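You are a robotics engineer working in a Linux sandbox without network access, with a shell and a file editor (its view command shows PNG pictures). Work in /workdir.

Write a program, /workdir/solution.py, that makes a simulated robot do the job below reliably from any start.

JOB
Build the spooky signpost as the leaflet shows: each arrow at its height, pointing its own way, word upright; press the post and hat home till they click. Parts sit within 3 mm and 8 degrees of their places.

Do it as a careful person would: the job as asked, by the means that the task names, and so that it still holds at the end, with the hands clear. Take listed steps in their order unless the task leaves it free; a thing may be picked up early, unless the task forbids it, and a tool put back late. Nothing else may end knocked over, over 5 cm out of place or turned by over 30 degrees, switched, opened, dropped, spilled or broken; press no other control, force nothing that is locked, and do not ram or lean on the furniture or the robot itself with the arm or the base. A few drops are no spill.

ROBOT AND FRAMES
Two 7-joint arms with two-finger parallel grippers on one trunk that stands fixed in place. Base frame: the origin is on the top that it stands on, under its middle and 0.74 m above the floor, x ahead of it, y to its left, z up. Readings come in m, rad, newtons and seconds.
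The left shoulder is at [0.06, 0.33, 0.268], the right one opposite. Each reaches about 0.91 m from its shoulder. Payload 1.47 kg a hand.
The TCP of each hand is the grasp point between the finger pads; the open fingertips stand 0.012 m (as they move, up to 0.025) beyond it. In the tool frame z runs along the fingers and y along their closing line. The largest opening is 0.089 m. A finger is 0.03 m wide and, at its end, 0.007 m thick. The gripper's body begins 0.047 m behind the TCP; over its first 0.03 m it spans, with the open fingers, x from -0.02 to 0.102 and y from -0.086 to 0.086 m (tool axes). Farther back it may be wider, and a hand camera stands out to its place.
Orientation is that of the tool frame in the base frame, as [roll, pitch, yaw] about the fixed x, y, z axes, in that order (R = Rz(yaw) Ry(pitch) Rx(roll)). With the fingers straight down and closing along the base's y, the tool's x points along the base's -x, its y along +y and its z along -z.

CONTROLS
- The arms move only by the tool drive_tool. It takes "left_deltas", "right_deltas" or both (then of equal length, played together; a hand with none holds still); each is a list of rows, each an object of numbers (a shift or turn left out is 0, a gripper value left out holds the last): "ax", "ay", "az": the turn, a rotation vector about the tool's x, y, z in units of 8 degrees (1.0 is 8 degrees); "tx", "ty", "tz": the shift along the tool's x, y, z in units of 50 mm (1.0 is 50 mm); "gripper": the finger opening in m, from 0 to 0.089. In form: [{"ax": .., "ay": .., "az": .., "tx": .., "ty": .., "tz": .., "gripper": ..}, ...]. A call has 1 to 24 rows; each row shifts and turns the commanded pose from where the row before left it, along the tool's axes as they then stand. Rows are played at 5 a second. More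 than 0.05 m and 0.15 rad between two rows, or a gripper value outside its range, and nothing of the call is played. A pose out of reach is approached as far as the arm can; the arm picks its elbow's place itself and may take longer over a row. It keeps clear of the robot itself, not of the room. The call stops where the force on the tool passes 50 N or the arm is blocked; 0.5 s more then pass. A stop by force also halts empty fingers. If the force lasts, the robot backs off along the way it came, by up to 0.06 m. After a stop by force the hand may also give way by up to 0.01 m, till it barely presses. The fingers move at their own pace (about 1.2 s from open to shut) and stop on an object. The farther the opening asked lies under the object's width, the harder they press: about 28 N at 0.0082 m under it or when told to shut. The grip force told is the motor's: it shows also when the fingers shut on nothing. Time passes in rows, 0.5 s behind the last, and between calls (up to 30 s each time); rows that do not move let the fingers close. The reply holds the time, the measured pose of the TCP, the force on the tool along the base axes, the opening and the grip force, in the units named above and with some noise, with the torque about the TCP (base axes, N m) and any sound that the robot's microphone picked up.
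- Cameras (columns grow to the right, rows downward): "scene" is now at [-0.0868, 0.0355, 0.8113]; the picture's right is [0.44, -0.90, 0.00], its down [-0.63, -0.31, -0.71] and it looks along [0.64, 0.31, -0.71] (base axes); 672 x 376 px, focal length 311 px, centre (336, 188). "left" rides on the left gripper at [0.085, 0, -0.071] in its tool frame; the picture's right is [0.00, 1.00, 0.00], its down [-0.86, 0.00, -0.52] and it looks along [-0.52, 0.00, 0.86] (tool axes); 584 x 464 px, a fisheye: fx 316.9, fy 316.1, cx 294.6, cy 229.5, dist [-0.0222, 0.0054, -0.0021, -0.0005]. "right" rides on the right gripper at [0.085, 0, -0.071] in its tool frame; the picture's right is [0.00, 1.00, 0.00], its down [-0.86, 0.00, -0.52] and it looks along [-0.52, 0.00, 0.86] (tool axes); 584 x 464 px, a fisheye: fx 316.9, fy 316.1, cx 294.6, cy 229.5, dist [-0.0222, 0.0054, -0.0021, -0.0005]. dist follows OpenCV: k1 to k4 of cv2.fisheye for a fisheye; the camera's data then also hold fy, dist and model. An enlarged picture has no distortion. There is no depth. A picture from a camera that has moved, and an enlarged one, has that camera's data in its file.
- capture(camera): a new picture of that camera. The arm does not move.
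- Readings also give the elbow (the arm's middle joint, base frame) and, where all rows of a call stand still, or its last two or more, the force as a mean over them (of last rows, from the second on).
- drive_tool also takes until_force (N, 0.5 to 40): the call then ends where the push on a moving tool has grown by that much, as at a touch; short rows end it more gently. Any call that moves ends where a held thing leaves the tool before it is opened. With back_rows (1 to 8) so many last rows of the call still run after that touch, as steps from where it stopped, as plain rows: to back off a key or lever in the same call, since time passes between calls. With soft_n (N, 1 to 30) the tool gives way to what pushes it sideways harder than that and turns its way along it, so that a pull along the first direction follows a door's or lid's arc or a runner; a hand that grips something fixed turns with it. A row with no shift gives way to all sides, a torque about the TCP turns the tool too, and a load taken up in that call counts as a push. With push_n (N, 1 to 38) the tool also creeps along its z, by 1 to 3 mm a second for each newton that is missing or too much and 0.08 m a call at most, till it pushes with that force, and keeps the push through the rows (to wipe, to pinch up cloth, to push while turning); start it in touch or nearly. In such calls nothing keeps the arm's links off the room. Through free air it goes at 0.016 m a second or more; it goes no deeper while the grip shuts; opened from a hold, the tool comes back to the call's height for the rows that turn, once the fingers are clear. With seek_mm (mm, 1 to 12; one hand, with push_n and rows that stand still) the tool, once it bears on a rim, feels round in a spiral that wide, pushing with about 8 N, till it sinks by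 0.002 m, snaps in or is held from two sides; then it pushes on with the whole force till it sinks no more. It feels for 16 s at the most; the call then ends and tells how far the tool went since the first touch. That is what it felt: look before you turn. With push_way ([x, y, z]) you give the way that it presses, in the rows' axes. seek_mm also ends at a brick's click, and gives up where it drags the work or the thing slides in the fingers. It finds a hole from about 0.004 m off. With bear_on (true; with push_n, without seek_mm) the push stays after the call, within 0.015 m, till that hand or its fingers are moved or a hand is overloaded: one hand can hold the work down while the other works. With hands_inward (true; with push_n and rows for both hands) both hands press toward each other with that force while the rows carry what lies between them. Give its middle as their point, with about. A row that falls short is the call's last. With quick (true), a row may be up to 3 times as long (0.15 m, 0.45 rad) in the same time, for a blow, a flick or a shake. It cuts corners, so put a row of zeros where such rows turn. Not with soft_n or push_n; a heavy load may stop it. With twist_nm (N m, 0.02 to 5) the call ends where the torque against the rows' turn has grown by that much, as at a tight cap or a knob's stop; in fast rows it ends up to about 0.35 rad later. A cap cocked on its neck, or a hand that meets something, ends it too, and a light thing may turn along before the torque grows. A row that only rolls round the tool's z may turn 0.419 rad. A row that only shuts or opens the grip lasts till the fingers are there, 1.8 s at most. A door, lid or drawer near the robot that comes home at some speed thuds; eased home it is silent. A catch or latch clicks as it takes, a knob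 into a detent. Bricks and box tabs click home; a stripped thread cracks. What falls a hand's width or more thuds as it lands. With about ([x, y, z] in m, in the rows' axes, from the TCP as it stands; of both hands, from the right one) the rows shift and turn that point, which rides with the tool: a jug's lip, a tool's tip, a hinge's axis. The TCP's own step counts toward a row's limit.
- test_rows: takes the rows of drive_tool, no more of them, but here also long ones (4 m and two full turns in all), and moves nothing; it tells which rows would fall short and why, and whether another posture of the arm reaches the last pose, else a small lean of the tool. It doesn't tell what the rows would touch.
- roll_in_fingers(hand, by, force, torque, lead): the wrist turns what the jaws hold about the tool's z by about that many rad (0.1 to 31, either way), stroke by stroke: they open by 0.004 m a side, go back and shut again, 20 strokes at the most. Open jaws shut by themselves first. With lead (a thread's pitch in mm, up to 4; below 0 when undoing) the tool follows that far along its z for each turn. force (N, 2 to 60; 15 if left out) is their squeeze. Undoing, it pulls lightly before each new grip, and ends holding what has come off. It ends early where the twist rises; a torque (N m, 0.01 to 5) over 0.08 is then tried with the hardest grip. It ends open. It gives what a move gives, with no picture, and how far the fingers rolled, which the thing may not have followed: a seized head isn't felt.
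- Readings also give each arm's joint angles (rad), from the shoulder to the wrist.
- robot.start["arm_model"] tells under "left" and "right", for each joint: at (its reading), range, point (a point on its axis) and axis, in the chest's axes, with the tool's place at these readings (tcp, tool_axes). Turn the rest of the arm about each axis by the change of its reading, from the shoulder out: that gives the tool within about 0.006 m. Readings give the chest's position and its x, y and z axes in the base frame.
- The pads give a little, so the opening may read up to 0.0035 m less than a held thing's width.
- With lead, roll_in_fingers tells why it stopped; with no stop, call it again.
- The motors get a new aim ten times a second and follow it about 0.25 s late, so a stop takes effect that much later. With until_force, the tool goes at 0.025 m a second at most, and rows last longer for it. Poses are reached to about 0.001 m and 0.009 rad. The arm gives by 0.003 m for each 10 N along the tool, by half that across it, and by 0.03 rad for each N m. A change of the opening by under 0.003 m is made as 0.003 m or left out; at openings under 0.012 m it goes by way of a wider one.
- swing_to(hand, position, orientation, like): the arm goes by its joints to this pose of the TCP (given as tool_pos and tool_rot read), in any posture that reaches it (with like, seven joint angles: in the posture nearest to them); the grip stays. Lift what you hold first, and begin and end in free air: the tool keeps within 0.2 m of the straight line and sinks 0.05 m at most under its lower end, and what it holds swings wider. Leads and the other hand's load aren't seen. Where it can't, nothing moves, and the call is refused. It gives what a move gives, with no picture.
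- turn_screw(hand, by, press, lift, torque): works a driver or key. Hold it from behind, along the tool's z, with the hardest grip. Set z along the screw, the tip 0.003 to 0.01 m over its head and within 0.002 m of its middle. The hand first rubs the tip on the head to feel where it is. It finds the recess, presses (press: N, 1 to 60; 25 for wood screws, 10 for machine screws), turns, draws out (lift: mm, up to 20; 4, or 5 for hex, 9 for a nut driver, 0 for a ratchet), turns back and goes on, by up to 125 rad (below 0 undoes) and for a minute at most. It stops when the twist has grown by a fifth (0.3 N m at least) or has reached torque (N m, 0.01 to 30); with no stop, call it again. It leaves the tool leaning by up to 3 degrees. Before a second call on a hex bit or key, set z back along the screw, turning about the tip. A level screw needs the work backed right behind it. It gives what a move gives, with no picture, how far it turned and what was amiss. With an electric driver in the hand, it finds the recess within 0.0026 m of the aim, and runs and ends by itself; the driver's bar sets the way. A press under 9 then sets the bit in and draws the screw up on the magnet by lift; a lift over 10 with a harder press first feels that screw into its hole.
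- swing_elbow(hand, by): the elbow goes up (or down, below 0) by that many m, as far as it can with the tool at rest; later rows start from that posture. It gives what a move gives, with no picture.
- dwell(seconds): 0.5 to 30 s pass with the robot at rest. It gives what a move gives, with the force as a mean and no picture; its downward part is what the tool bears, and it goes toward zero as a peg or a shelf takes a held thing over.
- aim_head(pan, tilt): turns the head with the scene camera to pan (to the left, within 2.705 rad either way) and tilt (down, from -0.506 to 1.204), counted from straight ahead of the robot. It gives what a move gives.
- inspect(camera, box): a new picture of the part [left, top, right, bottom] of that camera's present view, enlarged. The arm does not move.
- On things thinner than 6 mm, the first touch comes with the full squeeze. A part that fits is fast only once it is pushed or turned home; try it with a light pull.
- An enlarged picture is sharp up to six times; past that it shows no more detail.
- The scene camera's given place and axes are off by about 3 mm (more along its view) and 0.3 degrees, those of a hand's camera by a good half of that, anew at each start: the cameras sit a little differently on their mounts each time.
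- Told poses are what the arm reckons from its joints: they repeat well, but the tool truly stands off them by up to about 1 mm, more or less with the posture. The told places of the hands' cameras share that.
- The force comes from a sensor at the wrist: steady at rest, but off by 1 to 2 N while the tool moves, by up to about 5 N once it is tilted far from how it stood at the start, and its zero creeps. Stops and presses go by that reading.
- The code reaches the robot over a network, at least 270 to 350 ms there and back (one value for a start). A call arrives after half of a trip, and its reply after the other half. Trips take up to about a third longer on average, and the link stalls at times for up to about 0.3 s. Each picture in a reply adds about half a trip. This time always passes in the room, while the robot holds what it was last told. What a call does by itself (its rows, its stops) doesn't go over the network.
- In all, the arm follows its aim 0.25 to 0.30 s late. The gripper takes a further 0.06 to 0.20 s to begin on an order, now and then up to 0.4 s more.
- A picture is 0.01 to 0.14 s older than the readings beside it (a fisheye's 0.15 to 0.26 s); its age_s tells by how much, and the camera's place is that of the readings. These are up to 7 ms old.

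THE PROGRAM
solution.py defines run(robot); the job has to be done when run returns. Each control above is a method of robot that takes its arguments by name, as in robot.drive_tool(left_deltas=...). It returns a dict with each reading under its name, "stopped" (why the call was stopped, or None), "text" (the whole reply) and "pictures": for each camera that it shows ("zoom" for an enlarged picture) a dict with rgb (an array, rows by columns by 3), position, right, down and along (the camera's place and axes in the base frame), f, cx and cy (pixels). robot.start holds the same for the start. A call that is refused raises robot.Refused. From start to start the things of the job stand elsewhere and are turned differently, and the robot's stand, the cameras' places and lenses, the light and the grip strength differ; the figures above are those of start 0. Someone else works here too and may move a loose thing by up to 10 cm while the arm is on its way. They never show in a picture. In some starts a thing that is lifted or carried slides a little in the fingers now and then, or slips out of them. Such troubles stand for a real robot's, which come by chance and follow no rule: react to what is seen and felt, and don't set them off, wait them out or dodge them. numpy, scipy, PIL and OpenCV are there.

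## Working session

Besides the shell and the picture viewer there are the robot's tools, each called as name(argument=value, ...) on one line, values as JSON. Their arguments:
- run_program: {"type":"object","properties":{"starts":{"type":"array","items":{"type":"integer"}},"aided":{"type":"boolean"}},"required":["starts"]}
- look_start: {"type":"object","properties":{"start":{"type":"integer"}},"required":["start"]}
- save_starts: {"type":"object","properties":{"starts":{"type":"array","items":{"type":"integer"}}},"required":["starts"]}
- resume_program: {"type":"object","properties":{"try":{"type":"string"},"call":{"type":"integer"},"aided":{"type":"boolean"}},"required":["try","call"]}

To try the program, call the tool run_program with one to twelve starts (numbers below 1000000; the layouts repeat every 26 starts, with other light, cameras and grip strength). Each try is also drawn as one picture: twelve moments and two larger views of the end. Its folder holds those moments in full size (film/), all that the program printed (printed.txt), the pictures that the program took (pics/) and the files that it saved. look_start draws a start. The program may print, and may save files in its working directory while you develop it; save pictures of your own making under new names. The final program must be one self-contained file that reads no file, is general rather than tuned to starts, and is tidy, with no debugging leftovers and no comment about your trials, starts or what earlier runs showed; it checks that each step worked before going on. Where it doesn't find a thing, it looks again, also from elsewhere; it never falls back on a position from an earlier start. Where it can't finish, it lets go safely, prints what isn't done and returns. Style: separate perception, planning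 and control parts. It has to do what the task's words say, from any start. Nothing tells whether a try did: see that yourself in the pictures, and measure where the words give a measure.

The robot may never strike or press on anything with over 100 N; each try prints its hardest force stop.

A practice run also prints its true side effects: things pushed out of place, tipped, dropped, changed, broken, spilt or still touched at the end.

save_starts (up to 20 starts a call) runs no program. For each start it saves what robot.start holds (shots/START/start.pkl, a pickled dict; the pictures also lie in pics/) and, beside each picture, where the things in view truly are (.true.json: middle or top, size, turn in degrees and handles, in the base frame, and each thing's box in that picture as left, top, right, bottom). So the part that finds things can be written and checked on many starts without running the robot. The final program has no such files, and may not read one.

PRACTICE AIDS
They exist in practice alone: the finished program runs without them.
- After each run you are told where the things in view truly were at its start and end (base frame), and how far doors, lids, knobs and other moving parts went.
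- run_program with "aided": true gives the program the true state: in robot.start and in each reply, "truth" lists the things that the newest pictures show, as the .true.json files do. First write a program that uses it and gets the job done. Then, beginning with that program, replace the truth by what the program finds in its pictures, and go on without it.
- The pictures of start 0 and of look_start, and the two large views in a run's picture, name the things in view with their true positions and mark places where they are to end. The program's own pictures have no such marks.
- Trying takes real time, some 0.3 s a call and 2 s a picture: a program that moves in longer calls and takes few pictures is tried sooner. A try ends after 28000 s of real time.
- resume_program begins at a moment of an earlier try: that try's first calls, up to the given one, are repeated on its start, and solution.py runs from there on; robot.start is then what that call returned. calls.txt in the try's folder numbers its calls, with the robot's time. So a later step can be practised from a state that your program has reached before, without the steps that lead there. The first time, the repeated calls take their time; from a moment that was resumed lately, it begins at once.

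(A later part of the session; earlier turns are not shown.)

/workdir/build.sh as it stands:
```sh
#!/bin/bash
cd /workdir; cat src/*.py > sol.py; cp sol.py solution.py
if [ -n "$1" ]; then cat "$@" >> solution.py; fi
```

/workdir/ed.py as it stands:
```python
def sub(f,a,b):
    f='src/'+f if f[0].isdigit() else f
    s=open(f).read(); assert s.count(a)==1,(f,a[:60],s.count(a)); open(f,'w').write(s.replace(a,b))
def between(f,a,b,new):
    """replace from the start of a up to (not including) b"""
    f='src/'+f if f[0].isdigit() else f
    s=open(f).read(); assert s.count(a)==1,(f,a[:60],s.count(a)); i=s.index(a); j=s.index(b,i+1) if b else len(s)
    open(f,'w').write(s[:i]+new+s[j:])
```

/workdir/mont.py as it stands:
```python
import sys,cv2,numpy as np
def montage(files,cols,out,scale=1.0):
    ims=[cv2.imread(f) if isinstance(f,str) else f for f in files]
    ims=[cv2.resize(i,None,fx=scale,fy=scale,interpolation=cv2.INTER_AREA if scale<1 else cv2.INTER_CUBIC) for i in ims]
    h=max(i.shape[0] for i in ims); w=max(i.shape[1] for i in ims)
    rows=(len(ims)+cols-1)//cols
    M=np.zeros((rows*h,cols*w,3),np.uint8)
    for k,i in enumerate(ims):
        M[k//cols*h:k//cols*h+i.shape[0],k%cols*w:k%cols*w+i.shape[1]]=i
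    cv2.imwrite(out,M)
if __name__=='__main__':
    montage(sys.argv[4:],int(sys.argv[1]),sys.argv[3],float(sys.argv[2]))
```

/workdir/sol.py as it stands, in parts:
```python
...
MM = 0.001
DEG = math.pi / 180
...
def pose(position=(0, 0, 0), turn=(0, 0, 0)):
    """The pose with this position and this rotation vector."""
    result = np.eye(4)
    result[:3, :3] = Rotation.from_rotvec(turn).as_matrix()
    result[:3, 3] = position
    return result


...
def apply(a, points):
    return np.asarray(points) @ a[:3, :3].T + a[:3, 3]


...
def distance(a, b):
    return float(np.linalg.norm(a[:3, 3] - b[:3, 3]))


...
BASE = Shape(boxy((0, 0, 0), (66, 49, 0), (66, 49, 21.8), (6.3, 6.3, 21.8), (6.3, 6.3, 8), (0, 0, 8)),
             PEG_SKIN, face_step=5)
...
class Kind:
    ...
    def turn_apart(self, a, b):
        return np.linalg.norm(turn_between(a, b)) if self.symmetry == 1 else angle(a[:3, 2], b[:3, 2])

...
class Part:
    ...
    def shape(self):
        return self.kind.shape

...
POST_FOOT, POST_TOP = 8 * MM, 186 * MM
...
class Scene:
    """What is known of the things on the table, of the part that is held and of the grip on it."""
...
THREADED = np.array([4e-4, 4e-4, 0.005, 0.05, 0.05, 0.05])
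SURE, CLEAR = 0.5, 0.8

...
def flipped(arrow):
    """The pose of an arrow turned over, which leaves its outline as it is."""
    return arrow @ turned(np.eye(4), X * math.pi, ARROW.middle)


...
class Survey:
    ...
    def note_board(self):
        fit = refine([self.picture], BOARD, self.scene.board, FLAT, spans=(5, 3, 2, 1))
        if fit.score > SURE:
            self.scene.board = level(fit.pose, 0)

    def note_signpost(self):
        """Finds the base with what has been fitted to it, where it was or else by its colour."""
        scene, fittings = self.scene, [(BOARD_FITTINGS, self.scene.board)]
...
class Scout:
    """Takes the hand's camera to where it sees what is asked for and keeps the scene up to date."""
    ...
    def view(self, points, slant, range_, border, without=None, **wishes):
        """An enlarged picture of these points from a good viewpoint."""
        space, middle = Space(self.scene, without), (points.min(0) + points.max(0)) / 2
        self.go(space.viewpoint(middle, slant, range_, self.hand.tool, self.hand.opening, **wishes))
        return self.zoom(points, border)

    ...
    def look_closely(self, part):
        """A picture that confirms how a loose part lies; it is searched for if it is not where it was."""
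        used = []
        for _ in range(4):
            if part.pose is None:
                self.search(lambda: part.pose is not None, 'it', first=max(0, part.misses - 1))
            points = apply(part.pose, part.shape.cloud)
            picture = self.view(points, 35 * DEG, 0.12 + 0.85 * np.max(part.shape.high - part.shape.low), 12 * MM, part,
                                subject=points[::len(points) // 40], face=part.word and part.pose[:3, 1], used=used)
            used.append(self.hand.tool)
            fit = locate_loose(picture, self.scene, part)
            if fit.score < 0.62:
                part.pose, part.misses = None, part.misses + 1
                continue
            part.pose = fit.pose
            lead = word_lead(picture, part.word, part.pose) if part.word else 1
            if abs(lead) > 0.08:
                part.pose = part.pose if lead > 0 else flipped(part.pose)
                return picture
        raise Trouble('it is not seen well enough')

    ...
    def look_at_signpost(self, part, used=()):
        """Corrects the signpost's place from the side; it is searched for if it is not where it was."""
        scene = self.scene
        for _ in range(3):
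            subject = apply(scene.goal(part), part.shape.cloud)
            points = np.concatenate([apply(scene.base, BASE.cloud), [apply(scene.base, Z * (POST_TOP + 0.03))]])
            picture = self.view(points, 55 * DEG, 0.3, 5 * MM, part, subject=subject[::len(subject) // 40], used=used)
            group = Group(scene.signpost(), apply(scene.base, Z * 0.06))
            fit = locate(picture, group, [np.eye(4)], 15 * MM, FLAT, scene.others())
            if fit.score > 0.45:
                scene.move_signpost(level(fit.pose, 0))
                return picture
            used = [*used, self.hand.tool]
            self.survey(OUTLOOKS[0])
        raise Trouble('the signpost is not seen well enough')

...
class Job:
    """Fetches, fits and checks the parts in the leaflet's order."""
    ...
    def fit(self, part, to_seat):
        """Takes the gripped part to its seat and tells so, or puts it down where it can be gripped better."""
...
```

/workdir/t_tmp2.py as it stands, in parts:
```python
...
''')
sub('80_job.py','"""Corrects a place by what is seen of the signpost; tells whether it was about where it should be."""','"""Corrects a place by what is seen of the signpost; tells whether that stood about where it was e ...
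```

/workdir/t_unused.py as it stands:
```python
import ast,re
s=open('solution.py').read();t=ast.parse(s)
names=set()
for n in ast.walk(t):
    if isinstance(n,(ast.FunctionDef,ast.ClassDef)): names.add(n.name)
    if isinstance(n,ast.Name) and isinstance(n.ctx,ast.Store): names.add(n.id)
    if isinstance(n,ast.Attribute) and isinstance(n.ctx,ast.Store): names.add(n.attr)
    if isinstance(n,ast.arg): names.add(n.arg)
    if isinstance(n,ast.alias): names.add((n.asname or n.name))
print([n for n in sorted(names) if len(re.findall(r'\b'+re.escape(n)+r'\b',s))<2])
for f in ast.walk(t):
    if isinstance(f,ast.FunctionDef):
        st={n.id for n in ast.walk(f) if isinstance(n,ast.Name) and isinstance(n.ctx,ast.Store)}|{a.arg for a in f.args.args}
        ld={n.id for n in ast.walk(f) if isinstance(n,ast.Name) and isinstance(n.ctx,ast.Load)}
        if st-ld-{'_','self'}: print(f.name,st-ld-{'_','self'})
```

```bash
cd /workdir && python - <<'EOF'
from ed import *
sub('80_job.py',"""            subject = apply(scene.goal(part), part.shape.cloud)
            points = np.concatenate([apply(scene.base, BASE.cloud), [apply(scene.base, Z * (POST_TOP + 0.03))]])
            picture = self.view(points, 55 * DEG, 0.3, 5 * MM, part, subject=subject[::len(subject) // 40], used=used)
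""","""            goal = scene.goal(part)
            subject = apply(goal, part.shape.cloud)
            points = np.concatenate([apply(scene.base, BASE.cloud), [apply(scene.base, Z * (POST_TOP + 0.03))]])
            picture = self.view(points, 55 * DEG, 0.3, 5 * MM, part, subject=subject[::len(subject) // 40],
                                face=part.word and goal[:3, 1], used=used)
""")
sub('80_job.py',"""            if fit.score > SURE:
                return fit.pose
            used.append(self.hand.tool)
""","""            if fit.score > SURE:
                on_its_head = part.word and word_lead(close, part.word, fit.pose) < -LEGIBLE
                return flipped(fit.pose) if on_its_head else fit.pose
            used.append(self.hand.tool)
""")
sub('80_job.py',"if abs(lead) > 0.08:","if abs(lead) > LEGIBLE:")
sub('30_camera.py',"SURE, CLEAR = 0.5, 0.8","SURE, CLEAR, LEGIBLE = 0.5, 0.8, 0.08")
EOF
cat > dev_misread.py <<'EOF'


_misread = {'on': True}
_lead, _seat, _check = word_lead, Scout.look_at_seat, Job.check


def word_lead(picture, word, place):
    lead = _lead(picture, word, place)
    return -lead if _misread['on'] and word.text == 'CAVE' else lead


def _look_at_seat(self, part):
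    if part.word and part.word.text == 'CAVE':
        _misread['on'] = False
    return _seat(self, part)


def _logged_check(self, part):
    done = _check(self, part)
    goal = self.scene.goal(part)
    print('check', part.name, done, None if part.pose is None else
          (round(distance(part.pose, goal) / MM, 1), round(part.kind.turn_apart(part.pose, goal) / DEG, 1)))
    return done


Scout.look_at_seat, Job.check = _look_at_seat, _logged_check
EOF
./build.sh dev_misread.py && python -c "import solution" && diff bak/solution_v1.py sol.py; sed -n '/def lift(/,/^    def /p' sol.py
```

```text
1962c1962
<             if abs(lead) > 0.08:
---
>             if abs(lead) > LEGIBLE:
2010c2010,2011
<             subject = apply(scene.goal(part), part.shape.cloud)
---
>             goal = scene.goal(part)
>             subject = apply(goal, part.shape.cloud)
2012c2013,2014
<             picture = self.view(points, 55 * DEG, 0.3, 5 * MM, part, subject=subject[::len(subject) // 40], used=used)
---
>             picture = self.view(points, 55 * DEG, 0.3, 5 * MM, part, subject=subject[::len(subject) // 40],
>                                 face=part.word and goal[:3, 1], used=used)
2034c2036,2037
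<                 return fit.pose
---
>                 on_its_head = part.word and word_lead(close, part.word, fit.pose) < -LEGIBLE
>                 return flipped(fit.pose) if on_its_head else fit.pose
    def lift(self, part):
        """How far a part has to go straight up to come free of the holder or of the way to its seat."""
        sockets = ((self.board @ HOLDER, 16 * MM), (self.goal(part), part.entry))
        return 10 * MM + max([0] + [socket[2, 3] + depth - part.pose[2, 3] for socket, depth in sockets
                                    if np.linalg.norm((part.pose - socket)[:2, 3]) < 8 * MM])

    def signpost(self):Traceback (most recent call last):
  File "<stdin>", line 20, in <module>
  File "/workdir/ed.py", line 3, in sub
    s=open(f).read(); assert s.count(a)==1,(f,a[:60],s.count(a)); open(f,'w').write(s.replace(a,b))
                             ^^^^^^^^^^^^^
AssertionError: ('src/30_camera.py', 'SURE, CLEAR = 0.5, 0.8', 0)
```

```bash
cd /workdir && f=$(grep -l "^SURE, CLEAR" src/*.py) && python - <<EOF
from ed import *
sub('$f',"SURE, CLEAR = 0.5, 0.8","SURE, CLEAR, LEGIBLE = 0.5, 0.8, 0.08")
EOF
./build.sh && python -c "
from sol import *
for p in Scene().parts: print(p.name, p.shape.low[2]/MM, p.shape.cloud[:,2].min()/MM, p.entry/MM)"; grep -n "def lift(" src/*.py; grep -n "\.lift(" sol.py; grep -n "def bottom\|def lowest\|\[:, 2\].min()" sol.py
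```

```text
post 0.0 0.0 14.0
pumpkin 0.0 0.0 7.0
green arrow 0.0 0.0 120.0
first ring 0.0 0.0 99.99999999999999
purple arrow 0.0 0.0 90.0
second ring 0.0 0.0 69.99999999999999
orange arrow 0.0 0.0 60.0
third ring 0.0 0.0 40.00000000000001
yellow arrow 0.0 0.0 30.0
hat 0.0 0.0 9.000000000000007
src/20_kit.py:202:    def lift(self, part):
1511:    grips, lift = grips_of(part.kind), space.scene.lift(part)
2170:        up, away = lifted(hand.tool, scene.lift(part))
1236:        return min(self.tree.query(points, distance_upper_bound=0.12)[0].min(), points[:, 2].min()) - ARM_RADIUS
1243:        return min(self.tree.query(points, distance_upper_bound=0.025)[0].min(), points[:, 2].min() - MAT_TOP)
1251:        return apply(tool, self.load[0])[:, 2].min()
1555:    around = cKDTree(space.fewer_points[space.fewer_points[:, 2] > own[:, 2].min() + 4 * MM, :2])
1573:        lowest = corners[corners[:, 2] < corners[:, 2].min() + 0.1 * MM].mean(0)
1581:    foot = np.r_[own.mean(0)[:2], own[:, 2].min() + 2.5 * MM]
```

```bash
cd /workdir && python - <<'EOF'
from ed import *
sub('20_kit.py',"""        return 10 * MM + max([0] + [socket[2, 3] + depth - part.pose[2, 3] for socket, depth in sockets
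""","""        bottom = apply(part.pose, part.shape.cloud)[:, 2].min()
        return 10 * MM + max([0] + [socket[2, 3] + depth - bottom for socket, depth in sockets
""")
EOF
./build.sh dev_misread.py && python -c "import solution" && echo ok
```

```text
ok
```

run_program(starts=[116,120], aided=true)

```text
start 116: the program ran to its end; ended at 1297 s after 730 calls; force stops 0; side effects: none; picture: runs/036_start116/film.png
truly, at the start (base frame, m): signpost base middle [0.518, 0.39, 0.021], turned 43.0 degrees; ghost pumpkin middle [0.517, 0.5, 0.019], turned 85.0 degrees; arrow sign middle [0.359, 0.29, 0.016], turned 160.0 degrees; spacer ring middle [0.626, 0.225, 0.011], turned 26.0 degrees; arrow sign middle [0.729, 0.362, 0.016], turned 15.0 degrees; spacer ring middle [0.605, 0.512, 0.011], turned 121.0 degrees; arrow sign middle [0.488, 0.128, 0.016], turned -39.0 degrees; spacer ring middle [0.592, 0.18, 0.009], turned -169.0 degrees; arrow sign middle [0.684, 0.463, 0.016], turned -171.0 degrees; square post middle [0.379, 0.362, 0.095], turned 43.0 degrees; witch hat middle [0.655, 0.294, 0.032], turned -29.0 degrees; spooky signpost leaflet middle [0.367, 0.549, 0.139], turned 43.0 degrees; spooky signpost kit board middle [0.476, 0.433, 0.011], turned 43.0 degrees
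truly, at the end (base frame, m): signpost base middle [0.517, 0.39, 0.021], turned 43.0 degrees; ghost pumpkin middle [0.561, 0.399, 0.041], turned -2.0 degrees; arrow sign middle [0.493, 0.366, 0.082], turned -136.0 degrees; spacer ring middle [0.517, 0.389, 0.127], turned 51.0 degrees; arrow sign middle [0.54, 0.365, 0.112], turned -46.0 degrees; spacer ring middle [0.517, 0.391, 0.097], turned 176.0 degrees; arrow sign middle [0.541, 0.413, 0.142], turned 44.0 degrees; spacer ring middle [0.517, 0.39, 0.157], turned -39.0 degrees; arrow sign middle [0.494, 0.414, 0.171], turned 134.0 degrees; square post middle [0.517, 0.39, 0.103], turned 44.0 degrees; witch hat middle [0.517, 0.39, 0.209], turned 44.0 degrees; spooky signpost leaflet middle [0.367, 0.549, 0.139], turned 43.0 degrees; spooky signpost kit board middle [0.476, 0.433, 0.011], turned 43.0 degrees; folded orange t-shirt middle [0.797, 0.649, 0.031], turned 46.0 degrees; orange t-shirt middle [0.589, 0.844, 0.028], its own corners (two of the hem, then the upper outer ends) [[0.621, 0.787, 0.002], [0.662, 0.869, 0.002], [0.66, 0.909, 0.001], [0.562, 0.755, 0.001]], the middle of its top edge [0.534, 0.929, 0.002], 20% lying open; folded orange t-shirt middle [0.787, 0.653, 0.01], turned 44.0 degrees
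check post True (0.0, 0.0)
check pumpkin True (0.0, 0.0)
check green arrow True (0.0, np.float64(0.2))
check first ring True (0.0, 0.0)
The purple arrow: it slipped out of the fingers.
check purple arrow False None
The purple arrow: it is no longer where it was.
check purple arrow True (0.0, np.float64(0.2))
check second ring True (0.0, 0.0)
check orange arrow True (0.0, np.float64(0.7))
The third ring: it slipped out of the fingers.
check third ring False None
check third ring True (0.0, 0.0)
check yellow arrow True (0.0, np.float64(0.6))
check hat True (0.0, 0.0)
check pumpkin True (0.0, 0.0)
The signpost is built.

start 120: the program ran to its end; ended at 1392 s after 791 calls; force stops 0; side effects: none; picture: runs/036_start120/film.png
truly, at the start (base frame, m): signpost base middle [0.569, 0.405, 0.021], turned 45.0 degrees; ghost pumpkin middle [0.701, 0.393, 0.019], turned 128.0 degrees; arrow sign middle [0.431, 0.256, 0.016], turned -30.0 degrees; spacer ring middle [0.633, 0.34, 0.011], turned -37.0 degrees; arrow sign middle [0.743, 0.463, 0.016], turned -49.0 degrees; spacer ring middle [0.506, 0.131, 0.008], turned -121.0 degrees; arrow sign middle [0.516, 0.238, 0.016], turned 45.0 degrees; spacer ring middle [0.839, 0.409, 0.011], turned 109.0 degrees; arrow sign middle [0.65, 0.542, 0.016], turned 10.0 degrees; square post middle [0.431, 0.373, 0.095], turned 45.0 degrees; witch hat middle [0.669, 0.21, 0.03], turned -133.0 degrees; spooky signpost leaflet middle [0.414, 0.559, 0.139], turned 45.0 degrees; spooky signpost kit board middle [0.527, 0.447, 0.011], turned 45.0 degrees
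truly, at the end (base frame, m): signpost base middle [0.57, 0.405, 0.021], turned 45.0 degrees; ghost pumpkin middle [0.614, 0.415, 0.041], turned 90.0 degrees; arrow sign middle [0.547, 0.38, 0.082], turned -135.0 degrees; spacer ring middle [0.57, 0.404, 0.097], turned -12.0 degrees; arrow sign middle [0.594, 0.381, 0.112], turned -45.0 degrees; spacer ring middle [0.571, 0.404, 0.157], turned -129.0 degrees; arrow sign middle [0.594, 0.429, 0.142], turned 45.0 degrees; spacer ring middle [0.571, 0.404, 0.127], turned 6.0 degrees; arrow sign middle [0.546, 0.429, 0.171], turned 135.0 degrees; square post middle [0.57, 0.405, 0.103], turned 45.0 degrees; witch hat middle [0.57, 0.405, 0.209], turned -28.0 degrees; spooky signpost leaflet middle [0.414, 0.559, 0.139], turned 45.0 degrees; spooky signpost kit board middle [0.527, 0.447, 0.011], turned 45.0 degrees; folded orange t-shirt middle [0.832, 0.684, 0.031], turned 46.0 degrees; folded orange t-shirt middle [0.822, 0.688, 0.01], turned 44.0 degrees; orange t-shirt middle [0.624, 0.879, 0.028], its own corners (two of the hem, then the upper outer ends) [[0.656, 0.822, 0.002], [0.698, 0.904, 0.002], [0.695, 0.944, 0.001], [0.597, 0.79, 0.001]], the middle of its top edge [0.569, 0.965, 0.002], 20% lying open
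check post True (0.0, 0.0)
check pumpkin True (0.0, 0.0)
check green arrow True (0.0, np.float64(0.5))
check first ring True (0.0, 0.0)
check purple arrow False (20.7, np.float64(178.3))
check purple arrow True (0.0, np.float64(0.0))
check second ring True (0.0, 0.0)
check orange arrow True (0.0, np.float64(0.2))
check third ring True (0.0, 0.0)
check yellow arrow True (0.0, np.float64(0.1))
check hat True (0.0, 0.0)
check pumpkin True (0.0, 0.0)
The signpost is built.
```

```bash
cd /workdir && ./build.sh && python - <<'EOF'
import glob,cv2
from mont import montage
n=lambda p:int(p.split('/')[-1].split('_')[0])
fs=[]
for f in sorted(glob.glob('runs/036_start120/pics/*_zoom.png'),key=n):
    if 320<=n(f)<=590:
        im=cv2.rotate(cv2.imread(f),cv2.ROTATE_180); k=170/max(im.shape[:2]); im=cv2.resize(im,None,fx=k,fy=k,interpolation=cv2.INTER_AREA)
        cv2.putText(im,str(n(f)),(3,14),0,0.5,(0,255,0),1); fs.append(im)
montage(fs,10,'v/a.png')
EOF
awk 'length>120' solution.py | wc -l; python t_unused.py; tail -5 solution.py; diff bak/solution_v1.py solution.py | grep -c '^[<>]'
```

```text
0
['run']
            print(f'The hand could not be taken away: {trouble}.')


def run(robot):
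    Job(robot).build()
16
```

View /workdir/v/a.png

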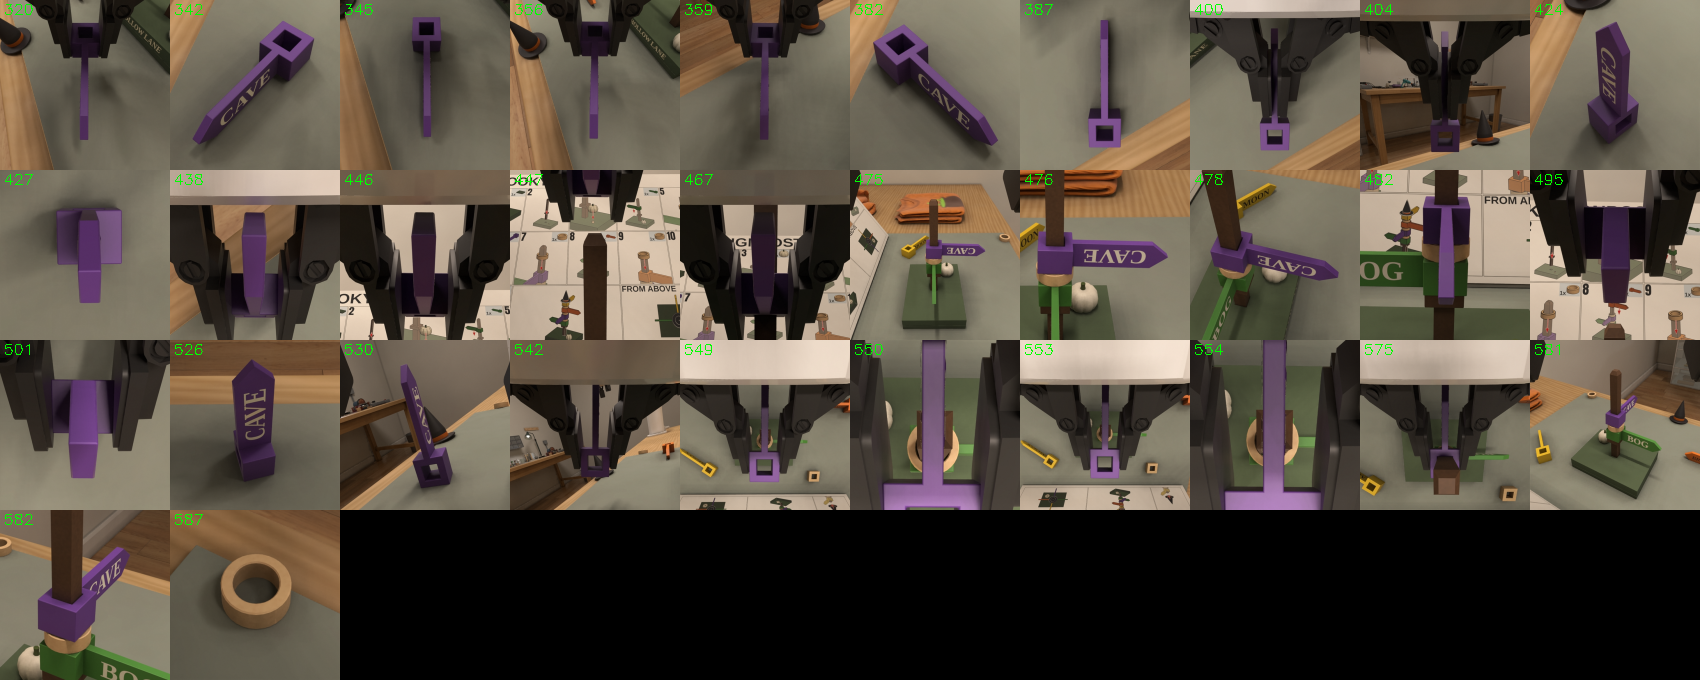

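```bash
cd /workdir && cmp sol.py solution.py && cp solution.py bak/solution_v2.py && grep -c misread solution.py
```

```text
0
```

run_program(starts=[156,157,158,159,163,165,166,167,168,169,172,175], aided=false)

```text
start 156: the program ran to its end; ended at 1095 s after 622 calls; force stops 0; side effects: none; picture: runs/037_start156/film.png
truly, at the start (base frame, m): signpost base middle [0.545, 0.42, 0.021], turned 50.0 degrees; ghost pumpkin middle [0.59, 0.287, 0.019], turned 106.0 degrees; arrow sign middle [0.409, 0.293, 0.016], turned 49.0 degrees; spacer ring middle [0.59, 0.179, 0.011], turned -32.0 degrees; arrow sign middle [0.698, 0.487, 0.016], turned 50.0 degrees; spacer ring middle [0.486, 0.164, 0.009], turned -60.0 degrees; arrow sign middle [0.508, 0.242, 0.016], turned 106.0 degrees; spacer ring middle [0.618, 0.384, 0.011], turned 126.0 degrees; arrow sign middle [0.683, 0.587, 0.016], turned 155.0 degrees; square post middle [0.41, 0.376, 0.095], turned 50.0 degrees; witch hat middle [0.709, 0.321, 0.032], turned -93.0 degrees; spooky signpost leaflet middle [0.377, 0.561, 0.139], turned 50.0 degrees; spooky signpost kit board middle [0.499, 0.459, 0.011], turned 50.0 degrees
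truly, at the end (base frame, m): signpost base middle [0.545, 0.423, 0.021], turned 50.0 degrees; ghost pumpkin middle [0.587, 0.437, 0.041], turned 95.0 degrees; arrow sign middle [0.523, 0.397, 0.082], turned -130.0 degrees; spacer ring middle [0.546, 0.423, 0.127], turned -178.0 degrees; arrow sign middle [0.571, 0.401, 0.112], turned -40.0 degrees; spacer ring middle [0.544, 0.423, 0.157], turned 20.0 degrees; arrow sign middle [0.566, 0.449, 0.142], turned 50.0 degrees; spacer ring middle [0.544, 0.423, 0.097], turned -172.0 degrees; arrow sign middle [0.518, 0.445, 0.171], turned 140.0 degrees; square post middle [0.545, 0.423, 0.103], turned -40.0 degrees; witch hat middle [0.545, 0.423, 0.209], turned 136.0 degrees; spooky signpost kit board middle [0.499, 0.459, 0.011], turned 50.0 degrees; spooky signpost leaflet middle [0.377, 0.561, 0.139], turned 50.0 degrees
The signpost is built.

start 157: the program ran to its end; ended at 1101 s after 614 calls; force stops 0; side effects: none; picture: runs/037_start157/film.png
truly, at the start (base frame, m): signpost base middle [0.502, 0.346, 0.021], turned 44.0 degrees; ghost pumpkin middle [0.434, 0.412, 0.019], turned 42.0 degrees; arrow sign middle [0.361, 0.248, 0.016], turned -29.0 degrees; spacer ring middle [0.326, 0.19, 0.009], turned 171.0 degrees; arrow sign middle [0.761, 0.361, 0.016], turned -18.0 degrees; spacer ring middle [0.445, 0.044, 0.005], turned -141.0 degrees; arrow sign middle [0.445, 0.18, 0.016], turned 44.0 degrees; spacer ring middle [0.694, 0.251, 0.01], turned 70.0 degrees; arrow sign middle [0.604, 0.473, 0.016], turned -80.0 degrees; square post middle [0.363, 0.317, 0.095], turned 44.0 degrees; witch hat middle [0.481, 0.137, 0.032], turned 110.0 degrees; spooky signpost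 leaflet middle [0.35, 0.504, 0.139], turned 44.0 degrees; spooky signpost kit board middle [0.46, 0.389, 0.011], turned 44.0 degrees; orange t-shirt middle [0.554, 0.809, 0.028], its own corners (two of the hem, then the upper outer ends) [[0.586, 0.751, 0.002], [0.627, 0.833, 0.002], [0.625, 0.874, 0.001], [0.527, 0.719, 0.001]], the middle of its top edge [0.498, 0.894, 0.002], 20% lying open; folded orange t-shirt middle [0.762, 0.613, 0.031], turned 46.0 degrees; folded orange t-shirt middle [0.752, 0.618, 0.01], turned 44.0 degrees
truly, at the end (base frame, m): signpost base middle [0.501, 0.345, 0.021], turned 44.0 degrees; ghost pumpkin middle [0.545, 0.354, 0.041], turned 90.0 degrees; arrow sign middle [0.477, 0.322, 0.082], turned -136.0 degrees; spacer ring middle [0.502, 0.345, 0.127], turned 172.0 degrees; arrow sign middle [0.525, 0.321, 0.112], turned -46.0 degrees; spacer ring middle [0.502, 0.345, 0.157], turned 129.0 degrees; arrow sign middle [0.526, 0.368, 0.142], turned 44.0 degrees; spacer ring middle [0.502, 0.345, 0.097], turned -115.0 degrees; arrow sign middle [0.478, 0.37, 0.171], turned 134.0 degrees; square post middle [0.501, 0.345, 0.103], turned 44.0 degrees; witch hat middle [0.501, 0.345, 0.209], turned 123.0 degrees; spooky signpost kit board middle [0.46, 0.389, 0.011], turned 44.0 degrees; spooky signpost leaflet middle [0.35, 0.503, 0.139], turned 44.0 degrees
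The green arrow: the fingers did not get hold of it.
The signpost is built.

start 158: the program ran to its end; ended at 978 s after 575 calls; force stops 0; side effects: none; picture: runs/037_start158/film.png
truly, at the start (base frame, m): signpost base middle [0.565, 0.41, 0.021], turned 50.0 degrees; ghost pumpkin middle [0.618, 0.56, 0.019], turned -44.0 degrees; arrow sign middle [0.43, 0.212, 0.014], turned -23.0 degrees; spacer ring middle [0.52, 0.166, 0.011], turned 174.0 degrees; arrow sign middle [0.732, 0.426, 0.016], turned 15.0 degrees; spacer ring middle [0.596, 0.513, 0.011], turned -159.0 degrees; arrow sign middle [0.488, 0.295, 0.016], turned 140.0 degrees; spacer ring middle [0.401, 0.336, 0.011], turned -162.0 degrees; arrow sign middle [0.683, 0.546, 0.016], turned 23.0 degrees; square post middle [0.43, 0.367, 0.095], turned 50.0 degrees; witch hat middle [0.795, 0.376, 0.032], turned -30.0 degrees; spooky signpost leaflet middle [0.398, 0.552, 0.139], turned 50.0 degrees; spooky signpost kit board middle [0.519, 0.449, 0.011], turned 50.0 degrees
truly, at the end (base frame, m): signpost base middle [0.565, 0.409, 0.021], turned 50.0 degrees; ghost pumpkin middle [0.608, 0.422, 0.041], turned -85.0 degrees; arrow sign middle [0.543, 0.384, 0.082], turned -131.0 degrees; spacer ring middle [0.565, 0.409, 0.157], turned -3.0 degrees; arrow sign middle [0.591, 0.387, 0.112], turned -41.0 degrees; spacer ring middle [0.566, 0.41, 0.097], turned 46.0 degrees; arrow sign middle [0.587, 0.435, 0.142], turned 49.0 degrees; spacer ring middle [0.565, 0.41, 0.127], turned -137.0 degrees; arrow sign middle [0.539, 0.431, 0.171], turned 140.0 degrees; square post middle [0.565, 0.409, 0.103], turned 50.0 degrees; witch hat middle [0.565, 0.409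, 0.209], turned -146.0 degrees; spooky signpost kit board middle [0.519, 0.449, 0.011], turned 50.0 degrees; spooky signpost leaflet middle [0.398, 0.552, 0.139], turned 50.0 degrees
The signpost is built.

start 159: the program ran to its end; ended at 986 s after 586 calls; force stops 0; side effects: none; picture: runs/037_start159/film.png
truly, at the start (base frame, m): signpost base middle [0.533, 0.433, 0.021], turned 44.0 degrees; ghost pumpkin middle [0.792, 0.421, 0.019], turned 117.0 degrees; arrow sign middle [0.384, 0.288, 0.016], turned -145.0 degrees; spacer ring middle [0.492, 0.325, 0.011], turned 144.0 degrees; arrow sign middle [0.692, 0.483, 0.016], turned 44.0 degrees; spacer ring middle [0.646, 0.388, 0.011], turned -118.0 degrees; arrow sign middle [0.506, 0.143, 0.017], turned 47.0 degrees; spacer ring middle [0.571, 0.314, 0.011], turned 2.0 degrees; arrow sign middle [0.644, 0.533, 0.016], turned 44.0 degrees; square post middle [0.395, 0.404, 0.095], turned 44.0 degrees; witch hat middle [0.768, 0.48, 0.032], turned 126.0 degrees; spooky signpost leaflet middle [0.381, 0.59, 0.139], turned 44.0 degrees; spooky signpost kit board middle [0.492, 0.476, 0.011], turned 44.0 degrees
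truly, at the end (base frame, m): signpost base middle [0.533, 0.433, 0.021], turned 44.0 degrees; ghost pumpkin middle [0.577, 0.441, 0.041], turned -136.0 degrees; arrow sign middle [0.509, 0.409, 0.082], turned -135.0 degrees; spacer ring middle [0.534, 0.433, 0.097], turned 136.0 degrees; arrow sign middle [0.557, 0.408, 0.112], turned -46.0 degrees; spacer ring middle [0.533, 0.433, 0.127], turned 148.0 degrees; arrow sign middle [0.557, 0.456, 0.142], turned 44.0 degrees; spacer ring middle [0.532, 0.433, 0.157], turned 33.0 degrees; arrow sign middle [0.509, 0.457, 0.171], turned 134.0 degrees; square post middle [0.533, 0.433, 0.103], turned 44.0 degrees; witch hat middle [0.533, 0.433, 0.209], turned 49.0 degrees; spooky signpost kit board middle [0.492, 0.476, 0.011], turned 44.0 degrees; spooky signpost leaflet middle [0.381, 0.59, 0.139], turned 44.0 degrees
The signpost is built.

start 163: the program ran to its end; ended at 1014 s after 582 calls; force stops 0; side effects: none; picture: runs/037_start163/film.png
truly, at the start (base frame, m): signpost base middle [0.527, 0.44, 0.021], turned 42.0 degrees; ghost pumpkin middle [0.328, 0.338, 0.019], turned -77.0 degrees; arrow sign middle [0.418, 0.329, 0.016], turned 42.0 degrees; spacer ring middle [0.543, 0.271, 0.011], turned 153.0 degrees; arrow sign middle [0.744, 0.387, 0.016], turned -74.0 degrees; spacer ring middle [0.389, 0.238, 0.009], turned -101.0 degrees; arrow sign middle [0.48, 0.205, 0.016], turned 162.0 degrees; arrow sign middle [0.675, 0.58, 0.016], turned 141.0 degrees; square post middle [0.388, 0.416, 0.095], turned 42.0 degrees; witch hat middle [0.623, 0.292, 0.032], turned -50.0 degrees; spooky signpost leaflet middle [0.381, 0.603, 0.139], turned 42.0 degrees; spooky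 signpost kit board middle [0.487, 0.485, 0.011], turned 42.0 degrees
truly, at the end (base frame, m): signpost base middle [0.527, 0.441, 0.021], turned 42.0 degrees; ghost pumpkin middle [0.571, 0.449, 0.041], turned -138.0 degrees; arrow sign middle [0.501, 0.418, 0.082], turned -138.0 degrees; spacer ring middle [0.527, 0.441, 0.097], turned 58.0 degrees; arrow sign middle [0.549, 0.416, 0.112], turned -48.0 degrees; spacer ring middle [0.526, 0.441, 0.157], turned -86.0 degrees; arrow sign middle [0.552, 0.464, 0.142], turned 42.0 degrees; spacer ring middle [0.526, 0.441, 0.127], turned -60.0 degrees; arrow sign middle [0.504, 0.466, 0.171], turned 132.0 degrees; square post middle [0.527, 0.441, 0.103], turned 42.0 degrees; witch hat middle [0.527, 0.441, 0.209], turned 73.0 degrees; spooky signpost leaflet middle [0.381, 0.603, 0.139], turned 42.0 degrees; spooky signpost kit board middle [0.487, 0.485, 0.011], turned 42.0 degrees; orange t-shirt middle [0.624, 0.879, 0.028], its own corners (two of the hem, then the upper outer ends) [[0.656, 0.822, 0.002], [0.698, 0.904, 0.002], [0.695, 0.944, 0.001], [0.597, 0.79, 0.001]], the middle of its top edge [0.569, 0.965, 0.002], 20% lying open; folded orange t-shirt middle [0.832, 0.684, 0.031], turned 46.0 degrees; folded orange t-shirt middle [0.822, 0.688, 0.01], turned 44.0 degrees
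The signpost is built.

start 165: the program ran to its end; ended at 963 s after 578 calls; force stops 0; side effects: none; picture: runs/037_start165/film.png
truly, at the start (base frame, m): signpost base middle [0.564, 0.409, 0.021], turned 45.0 degrees; ghost pumpkin middle [0.628, 0.249, 0.019], turned 38.0 degrees; arrow sign middle [0.461, 0.291, 0.016], turned 45.0 degrees; spacer ring middle [0.552, 0.123, 0.011], turned -35.0 degrees; arrow sign middle [0.723, 0.461, 0.016], turned 45.0 degrees; spacer ring middle [0.532, 0.493, 0.011], turned -18.0 degrees; arrow sign middle [0.45, 0.173, 0.012], turned -54.0 degrees; spacer ring middle [0.373, 0.322, 0.011], turned -5.0 degrees; arrow sign middle [0.65, 0.507, 0.016], turned -109.0 degrees; square post middle [0.426, 0.377, 0.095], turned 45.0 degrees; witch hat middle [0.635, 0.337, 0.032], turned -21.0 degrees; spooky signpost leaflet middle [0.41, 0.563, 0.139], turned 45.0 degrees; spooky signpost kit board middle [0.522, 0.451, 0.011], turned 45.0 degrees
truly, at the end (base frame, m): signpost base middle [0.565, 0.408, 0.021], turned 45.0 degrees; ghost pumpkin middle [0.609, 0.418, 0.041], turned 44.0 degrees; arrow sign middle [0.541, 0.384, 0.082], turned -135.0 degrees; spacer ring middle [0.565, 0.408, 0.157], turned -123.0 degrees; arrow sign middle [0.589, 0.384, 0.112], turned -45.0 degrees; spacer ring middle [0.565, 0.409, 0.097], turned 134.0 degrees; arrow sign middle [0.589, 0.432, 0.142], turned 45.0 degrees; spacer ring middle [0.565, 0.408, 0.127], turned -141.0 degrees; arrow sign middle [0.541, 0.432, 0.171], turned 135.0 degrees; square post middle [0.565, 0.408, 0.103], turned 45.0 degrees; witch hat middle [0.565, 0.408, 0.209], turned -66.0 degrees; spooky signpost leaflet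 middle [0.41, 0.563, 0.139], turned 45.0 degrees; spooky signpost kit board middle [0.522, 0.451, 0.011], turned 45.0 degrees; folded orange t-shirt middle [0.832, 0.684, 0.031], turned 46.0 degrees; folded orange t-shirt middle [0.822, 0.688, 0.01], turned 44.0 degrees; orange t-shirt middle [0.624, 0.879, 0.028], its own corners (two of the hem, then the upper outer ends) [[0.656, 0.822, 0.002], [0.698, 0.904, 0.002], [0.695, 0.944, 0.001], [0.597, 0.79, 0.001]], the middle of its top edge [0.569, 0.965, 0.002], 20% lying open
The signpost is built.

start 166: the program ran to its end; ended at 1027 s after 598 calls; force stops 0; side effects: none; picture: runs/037_start166/film.png
truly, at the start (base frame, m): signpost base middle [0.564, 0.409, 0.021], turned 45.0 degrees; ghost pumpkin middle [0.641, 0.583, 0.019], turned -128.0 degrees; arrow sign middle [0.421, 0.244, 0.016], turned -44.0 degrees; spacer ring middle [0.741, 0.291, 0.009], turned -169.0 degrees; arrow sign middle [0.723, 0.461, 0.016], turned 45.0 degrees; spacer ring middle [0.607, 0.322, 0.011], turned 77.0 degrees; arrow sign middle [0.525, 0.155, 0.016], turned -138.0 degrees; spacer ring middle [0.587, 0.242, 0.011], turned 165.0 degrees; arrow sign middle [0.71, 0.53, 0.016], turned 67.0 degrees; square post middle [0.426, 0.377, 0.095], turned 45.0 degrees; witch hat middle [0.589, 0.131, 0.03], turned 78.0 degrees; spooky signpost leaflet middle [0.41, 0.563, 0.139], turned 45.0 degrees; spooky signpost kit board middle [0.522, 0.451, 0.011], turned 45.0 degrees
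truly, at the end (base frame, m): signpost base middle [0.565, 0.407, 0.021], turned 45.0 degrees; ghost pumpkin middle [0.609, 0.417, 0.041], turned 180.0 degrees; arrow sign middle [0.541, 0.383, 0.082], turned -135.0 degrees; spacer ring middle [0.565, 0.408, 0.157], turned 48.0 degrees; arrow sign middle [0.589, 0.384, 0.112], turned -45.0 degrees; spacer ring middle [0.564, 0.408, 0.097], turned 88.0 degrees; arrow sign middle [0.589, 0.431, 0.142], turned 45.0 degrees; spacer ring middle [0.565, 0.406, 0.127], turned 45.0 degrees; arrow sign middle [0.541, 0.431, 0.171], turned 135.0 degrees; square post middle [0.565, 0.407, 0.103], turned 135.0 degrees; witch hat middle [0.565, 0.407, 0.209], turned -70.0 degrees; spooky signpost kit board middle [0.522, 0.451, 0.011], turned 45.0 degrees; spooky signpost leaflet middle [0.41, 0.563, 0.139], turned 45.0 degrees
The signpost is built.

start 167: the program ran to its end; ended at 1045 s after 631 calls; force stops 0; side effects: none; picture: runs/037_start167/film.png
truly, at the start (base frame, m): signpost base middle [0.516, 0.385, 0.021], turned 47.0 degrees; ghost pumpkin middle [0.502, 0.502, 0.019], turned 154.0 degrees; arrow sign middle [0.419, 0.263, 0.016], turned -130.0 degrees; spacer ring middle [0.405, 0.401, 0.011], turned -64.0 degrees; arrow sign middle [0.743, 0.43, 0.016], turned -85.0 degrees; spacer ring middle [0.302, 0.266, 0.01], turned 141.0 degrees; arrow sign middle [0.466, 0.217, 0.016], turned 47.0 degrees; spacer ring middle [0.609, 0.55, 0.011], turned 91.0 degrees; arrow sign middle [0.622, 0.49, 0.016], turned 47.0 degrees; square post middle [0.379, 0.35, 0.095], turned 47.0 degrees; witch hat middle [0.506, 0.116, 0.032], turned 140.0 degrees; spooky signpost leaflet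 middle [0.357, 0.536, 0.139], turned 47.0 degrees; spooky signpost kit board middle [0.472, 0.427, 0.011], turned 47.0 degrees
truly, at the end (base frame, m): signpost base middle [0.517, 0.385, 0.021], turned 47.0 degrees; ghost pumpkin middle [0.56, 0.396, 0.041], turned 137.0 degrees; arrow sign middle [0.494, 0.36, 0.082], turned -133.0 degrees; spacer ring middle [0.516, 0.385, 0.097], turned 139.0 degrees; arrow sign middle [0.541, 0.362, 0.112], turned -43.0 degrees; spacer ring middle [0.518, 0.385, 0.157], turned 2.0 degrees; arrow sign middle [0.54, 0.409, 0.142], turned 46.0 degrees; spacer ring middle [0.516, 0.385, 0.127], turned -154.0 degrees; arrow sign middle [0.492, 0.409, 0.171], turned 136.0 degrees; square post middle [0.517, 0.385, 0.103], turned 136.0 degrees; witch hat middle [0.517, 0.385, 0.209], turned 108.0 degrees; spooky signpost leaflet middle [0.357, 0.536, 0.139], turned 47.0 degrees; spooky signpost kit board middle [0.472, 0.426, 0.011], turned 47.0 degrees; folded orange t-shirt middle [0.797, 0.649, 0.031], turned 46.0 degrees; folded orange t-shirt middle [0.787, 0.653, 0.01], turned 44.0 degrees; orange t-shirt middle [0.589, 0.844, 0.028], its own corners (two of the hem, then the upper outer ends) [[0.621, 0.787, 0.002], [0.662, 0.869, 0.002], [0.66, 0.909, 0.001], [0.562, 0.755, 0.001]], the middle of its top edge [0.534, 0.929, 0.002], 20% lying open
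The signpost is built.

start 168: the program ran to its end; ended at 1126 s after 653 calls; force stops 0; side effects: none; picture: runs/037_start168/film.png
truly, at the start (base frame, m): signpost base middle [0.518, 0.39, 0.021], turned 43.0 degrees; ghost pumpkin middle [0.517, 0.5, 0.019], turned 85.0 degrees; arrow sign middle [0.359, 0.29, 0.016], turned 160.0 degrees; spacer ring middle [0.626, 0.225, 0.011], turned 26.0 degrees; arrow sign middle [0.729, 0.362, 0.016], turned 15.0 degrees; spacer ring middle [0.605, 0.512, 0.011], turned 121.0 degrees; arrow sign middle [0.488, 0.128, 0.016], turned -39.0 degrees; spacer ring middle [0.592, 0.18, 0.009], turned -169.0 degrees; arrow sign middle [0.684, 0.463, 0.016], turned -171.0 degrees; square post middle [0.379, 0.362, 0.095], turned 43.0 degrees; witch hat middle [0.655, 0.294, 0.032], turned -29.0 degrees; spooky signpost leaflet middle [0.367, 0.549, 0.139], turned 43.0 degrees; spooky signpost kit board middle [0.476, 0.433, 0.011], turned 43.0 degrees
truly, at the end (base frame, m): signpost base middle [0.52, 0.39, 0.021], turned 43.0 degrees; ghost pumpkin middle [0.564, 0.399, 0.041], turned -2.0 degrees; arrow sign middle [0.496, 0.366, 0.082], turned -136.0 degrees; spacer ring middle [0.521, 0.39, 0.127], turned 125.0 degrees; arrow sign middle [0.544, 0.365, 0.112], turned -46.0 degrees; spacer ring middle [0.519, 0.389, 0.097], turned -178.0 degrees; arrow sign middle [0.545, 0.413, 0.142], turned 44.0 degrees; spacer ring middle [0.52, 0.389, 0.157], turned -173.0 degrees; arrow sign middle [0.497, 0.414, 0.171], turned 134.0 degrees; square post middle [0.52, 0.39, 0.103], turned 44.0 degrees; witch hat middle [0.52, 0.39, 0.209], turned -106.0 degrees; spooky signpost kit board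 middle [0.477, 0.433, 0.011], turned 43.0 degrees; spooky signpost leaflet middle [0.368, 0.549, 0.139], turned 43.0 degrees
The signpost is built.

start 169: the program ran to its end; ended at 943 s after 559 calls; force stops 0; side effects: none; picture: runs/037_start169/film.png
truly, at the start (base frame, m): signpost base middle [0.542, 0.404, 0.021], turned 46.0 degrees; ghost pumpkin middle [0.623, 0.368, 0.019], turned 22.0 degrees; arrow sign middle [0.441, 0.284, 0.016], turned 46.0 degrees; spacer ring middle [0.685, 0.337, 0.011], turned -100.0 degrees; arrow sign middle [0.722, 0.489, 0.016], turned 94.0 degrees; spacer ring middle [0.341, 0.311, 0.011], turned 145.0 degrees; arrow sign middle [0.492, 0.236, 0.016], turned 46.0 degrees; spacer ring middle [0.526, 0.128, 0.011], turned 162.0 degrees; arrow sign middle [0.648, 0.508, 0.016], turned 46.0 degrees; square post middle [0.404, 0.369, 0.095], turned 46.0 degrees; witch hat middle [0.585, 0.293, 0.032], turned -105.0 degrees; spooky signpost leaflet middle [0.384, 0.555, 0.139], turned 46.0 degrees; spooky signpost kit board middle [0.498, 0.446, 0.011], turned 46.0 degrees
truly, at the end (base frame, m): signpost base middle [0.541, 0.404, 0.021], turned 46.0 degrees; ghost pumpkin middle [0.585, 0.415, 0.041], turned 136.0 degrees; arrow sign middle [0.517, 0.38, 0.082], turned -135.0 degrees; spacer ring middle [0.541, 0.405, 0.097], turned 132.0 degrees; arrow sign middle [0.566, 0.381, 0.112], turned -45.0 degrees; spacer ring middle [0.541, 0.405, 0.127], turned 47.0 degrees; arrow sign middle [0.565, 0.428, 0.142], turned 46.0 degrees; spacer ring middle [0.541, 0.404, 0.157], turned -137.0 degrees; arrow sign middle [0.517, 0.428, 0.171], turned 136.0 degrees; square post middle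 [0.541, 0.404, 0.103], turned 46.0 degrees; witch hat middle [0.541, 0.404, 0.209], turned 91.0 degrees; spooky signpost leaflet middle [0.384, 0.555, 0.139], turned 46.0 degrees; spooky signpost kit board middle [0.498, 0.446, 0.011], turned 46.0 degrees; folded orange t-shirt middle [0.832, 0.684, 0.031], turned 46.0 degrees; folded orange t-shirt middle [0.822, 0.688, 0.01], turned 44.0 degrees; orange t-shirt middle [0.624, 0.879, 0.028], its own corners (two of the hem, then the upper outer ends) [[0.656, 0.822, 0.002], [0.698, 0.904, 0.002], [0.695, 0.944, 0.001], [0.597, 0.79, 0.001]], the middle of its top edge [0.569, 0.965, 0.002], 20% lying open
The signpost is built.

start 172: the program ran to its end; ended at 937 s after 562 calls; force stops 0; side effects: none; picture: runs/037_start172/film.png
truly, at the start (base frame, m): signpost base middle [0.569, 0.405, 0.021], turned 45.0 degrees; ghost pumpkin middle [0.701, 0.393, 0.019], turned 128.0 degrees; arrow sign middle [0.431, 0.256, 0.016], turned -30.0 degrees; spacer ring middle [0.633, 0.34, 0.011], turned -37.0 degrees; arrow sign middle [0.743, 0.462, 0.016], turned -49.0 degrees; spacer ring middle [0.506, 0.131, 0.008], turned -121.0 degrees; arrow sign middle [0.516, 0.238, 0.016], turned 45.0 degrees; spacer ring middle [0.839, 0.408, 0.011], turned 109.0 degrees; arrow sign middle [0.651, 0.542, 0.016], turned 10.0 degrees; square post middle [0.431, 0.373, 0.095], turned 45.0 degrees; witch hat middle [0.669, 0.21, 0.03], turned -133.0 degrees; spooky signpost leaflet middle [0.414, 0.559, 0.139], turned 45.0 degrees; spooky signpost kit board middle [0.527, 0.447, 0.011], turned 45.0 degrees
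truly, at the end (base frame, m): signpost base middle [0.57, 0.405, 0.021], turned 45.0 degrees; ghost pumpkin middle [0.614, 0.414, 0.041], turned 90.0 degrees; arrow sign middle [0.546, 0.38, 0.082], turned -134.0 degrees; spacer ring middle [0.57, 0.405, 0.097], turned -1.0 degrees; arrow sign middle [0.594, 0.381, 0.112], turned -45.0 degrees; spacer ring middle [0.57, 0.404, 0.157], turned 155.0 degrees; arrow sign middle [0.594, 0.428, 0.142], turned 45.0 degrees; spacer ring middle [0.57, 0.405, 0.127], turned -110.0 degrees; arrow sign middle [0.546, 0.428, 0.171], turned 135.0 degrees; square post middle [0.57, 0.405, 0.103], turned 45.0 degrees; witch hat middle [0.57, 0.405, 0.209], turned -27.0 degrees; spooky signpost leaflet middle [0.414, 0.559, 0.139], turned 45.0 degrees; spooky signpost kit board middle [0.527, 0.447, 0.011], turned 45.0 degrees; folded orange t-shirt middle [0.832, 0.684, 0.031], turned 46.0 degrees; folded orange t-shirt middle [0.823, 0.688, 0.01], turned 44.0 degrees; orange t-shirt middle [0.625, 0.879, 0.028], its own corners (two of the hem, then the upper outer ends) [[0.656, 0.822, 0.002], [0.698, 0.904, 0.002], [0.696, 0.944, 0.001], [0.598, 0.79, 0.001]], the middle of its top edge [0.569, 0.965, 0.002], 20% lying open
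The signpost is built.

start 175: the program ran to its end; ended at 1197 s after 705 calls; force stops 0; side effects: none; picture: runs/037_start175/film.png
truly, at the start (base frame, m): signpost base middle [0.524, 0.402, 0.021], turned 45.0 degrees; ghost pumpkin middle [0.415, 0.407, 0.019], turned -167.0 degrees; arrow sign middle [0.421, 0.284, 0.016], turned 45.0 degrees; spacer ring middle [0.694, 0.298, 0.011], turned 7.0 degrees; arrow sign middle [0.694, 0.462, 0.016], turned 48.0 degrees; spacer ring middle [0.34, 0.246, 0.008], turned -174.0 degrees; arrow sign middle [0.485, 0.256, 0.016], turned 78.0 degrees; spacer ring middle [0.401, 0.325, 0.011], turned 54.0 degrees; arrow sign middle [0.653, 0.522, 0.016], turned -170.0 degrees; square post middle [0.386, 0.37, 0.095], turned 45.0 degrees; witch hat middle [0.66, 0.36, 0.032], turned -54.0 degrees; spooky signpost leaflet middle [0.369, 0.556, 0.139], turned 45.0 degrees; spooky signpost kit board middle [0.481, 0.444, 0.011], turned 45.0 degrees
truly, at the end (base frame, m): signpost base middle [0.523, 0.404, 0.021], turned 45.0 degrees; ghost pumpkin middle [0.566, 0.414, 0.041], turned -90.0 degrees; arrow sign middle [0.498, 0.38, 0.082], turned -136.0 degrees; spacer ring middle [0.522, 0.404, 0.097], turned 122.0 degrees; arrow sign middle [0.546, 0.379, 0.112], turned -45.0 degrees; spacer ring middle [0.522, 0.403, 0.157], turned -74.0 degrees; arrow sign middle [0.546, 0.427, 0.142], turned 45.0 degrees; spacer ring middle [0.523, 0.403, 0.127], turned -157.0 degrees; arrow sign middle [0.498, 0.428, 0.171], turned 135.0 degrees; square post middle [0.523, 0.404, 0.103], turned 45.0 degrees; witch hat middle [0.523, 0.404, 0.209], turned -173.0 degrees; spooky signpost kit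 board middle [0.481, 0.445, 0.011], turned 45.0 degrees; spooky signpost leaflet middle [0.369, 0.557, 0.139], turned 45.0 degrees
The first ring: it slipped out of the fingers.
The signpost is built.
```

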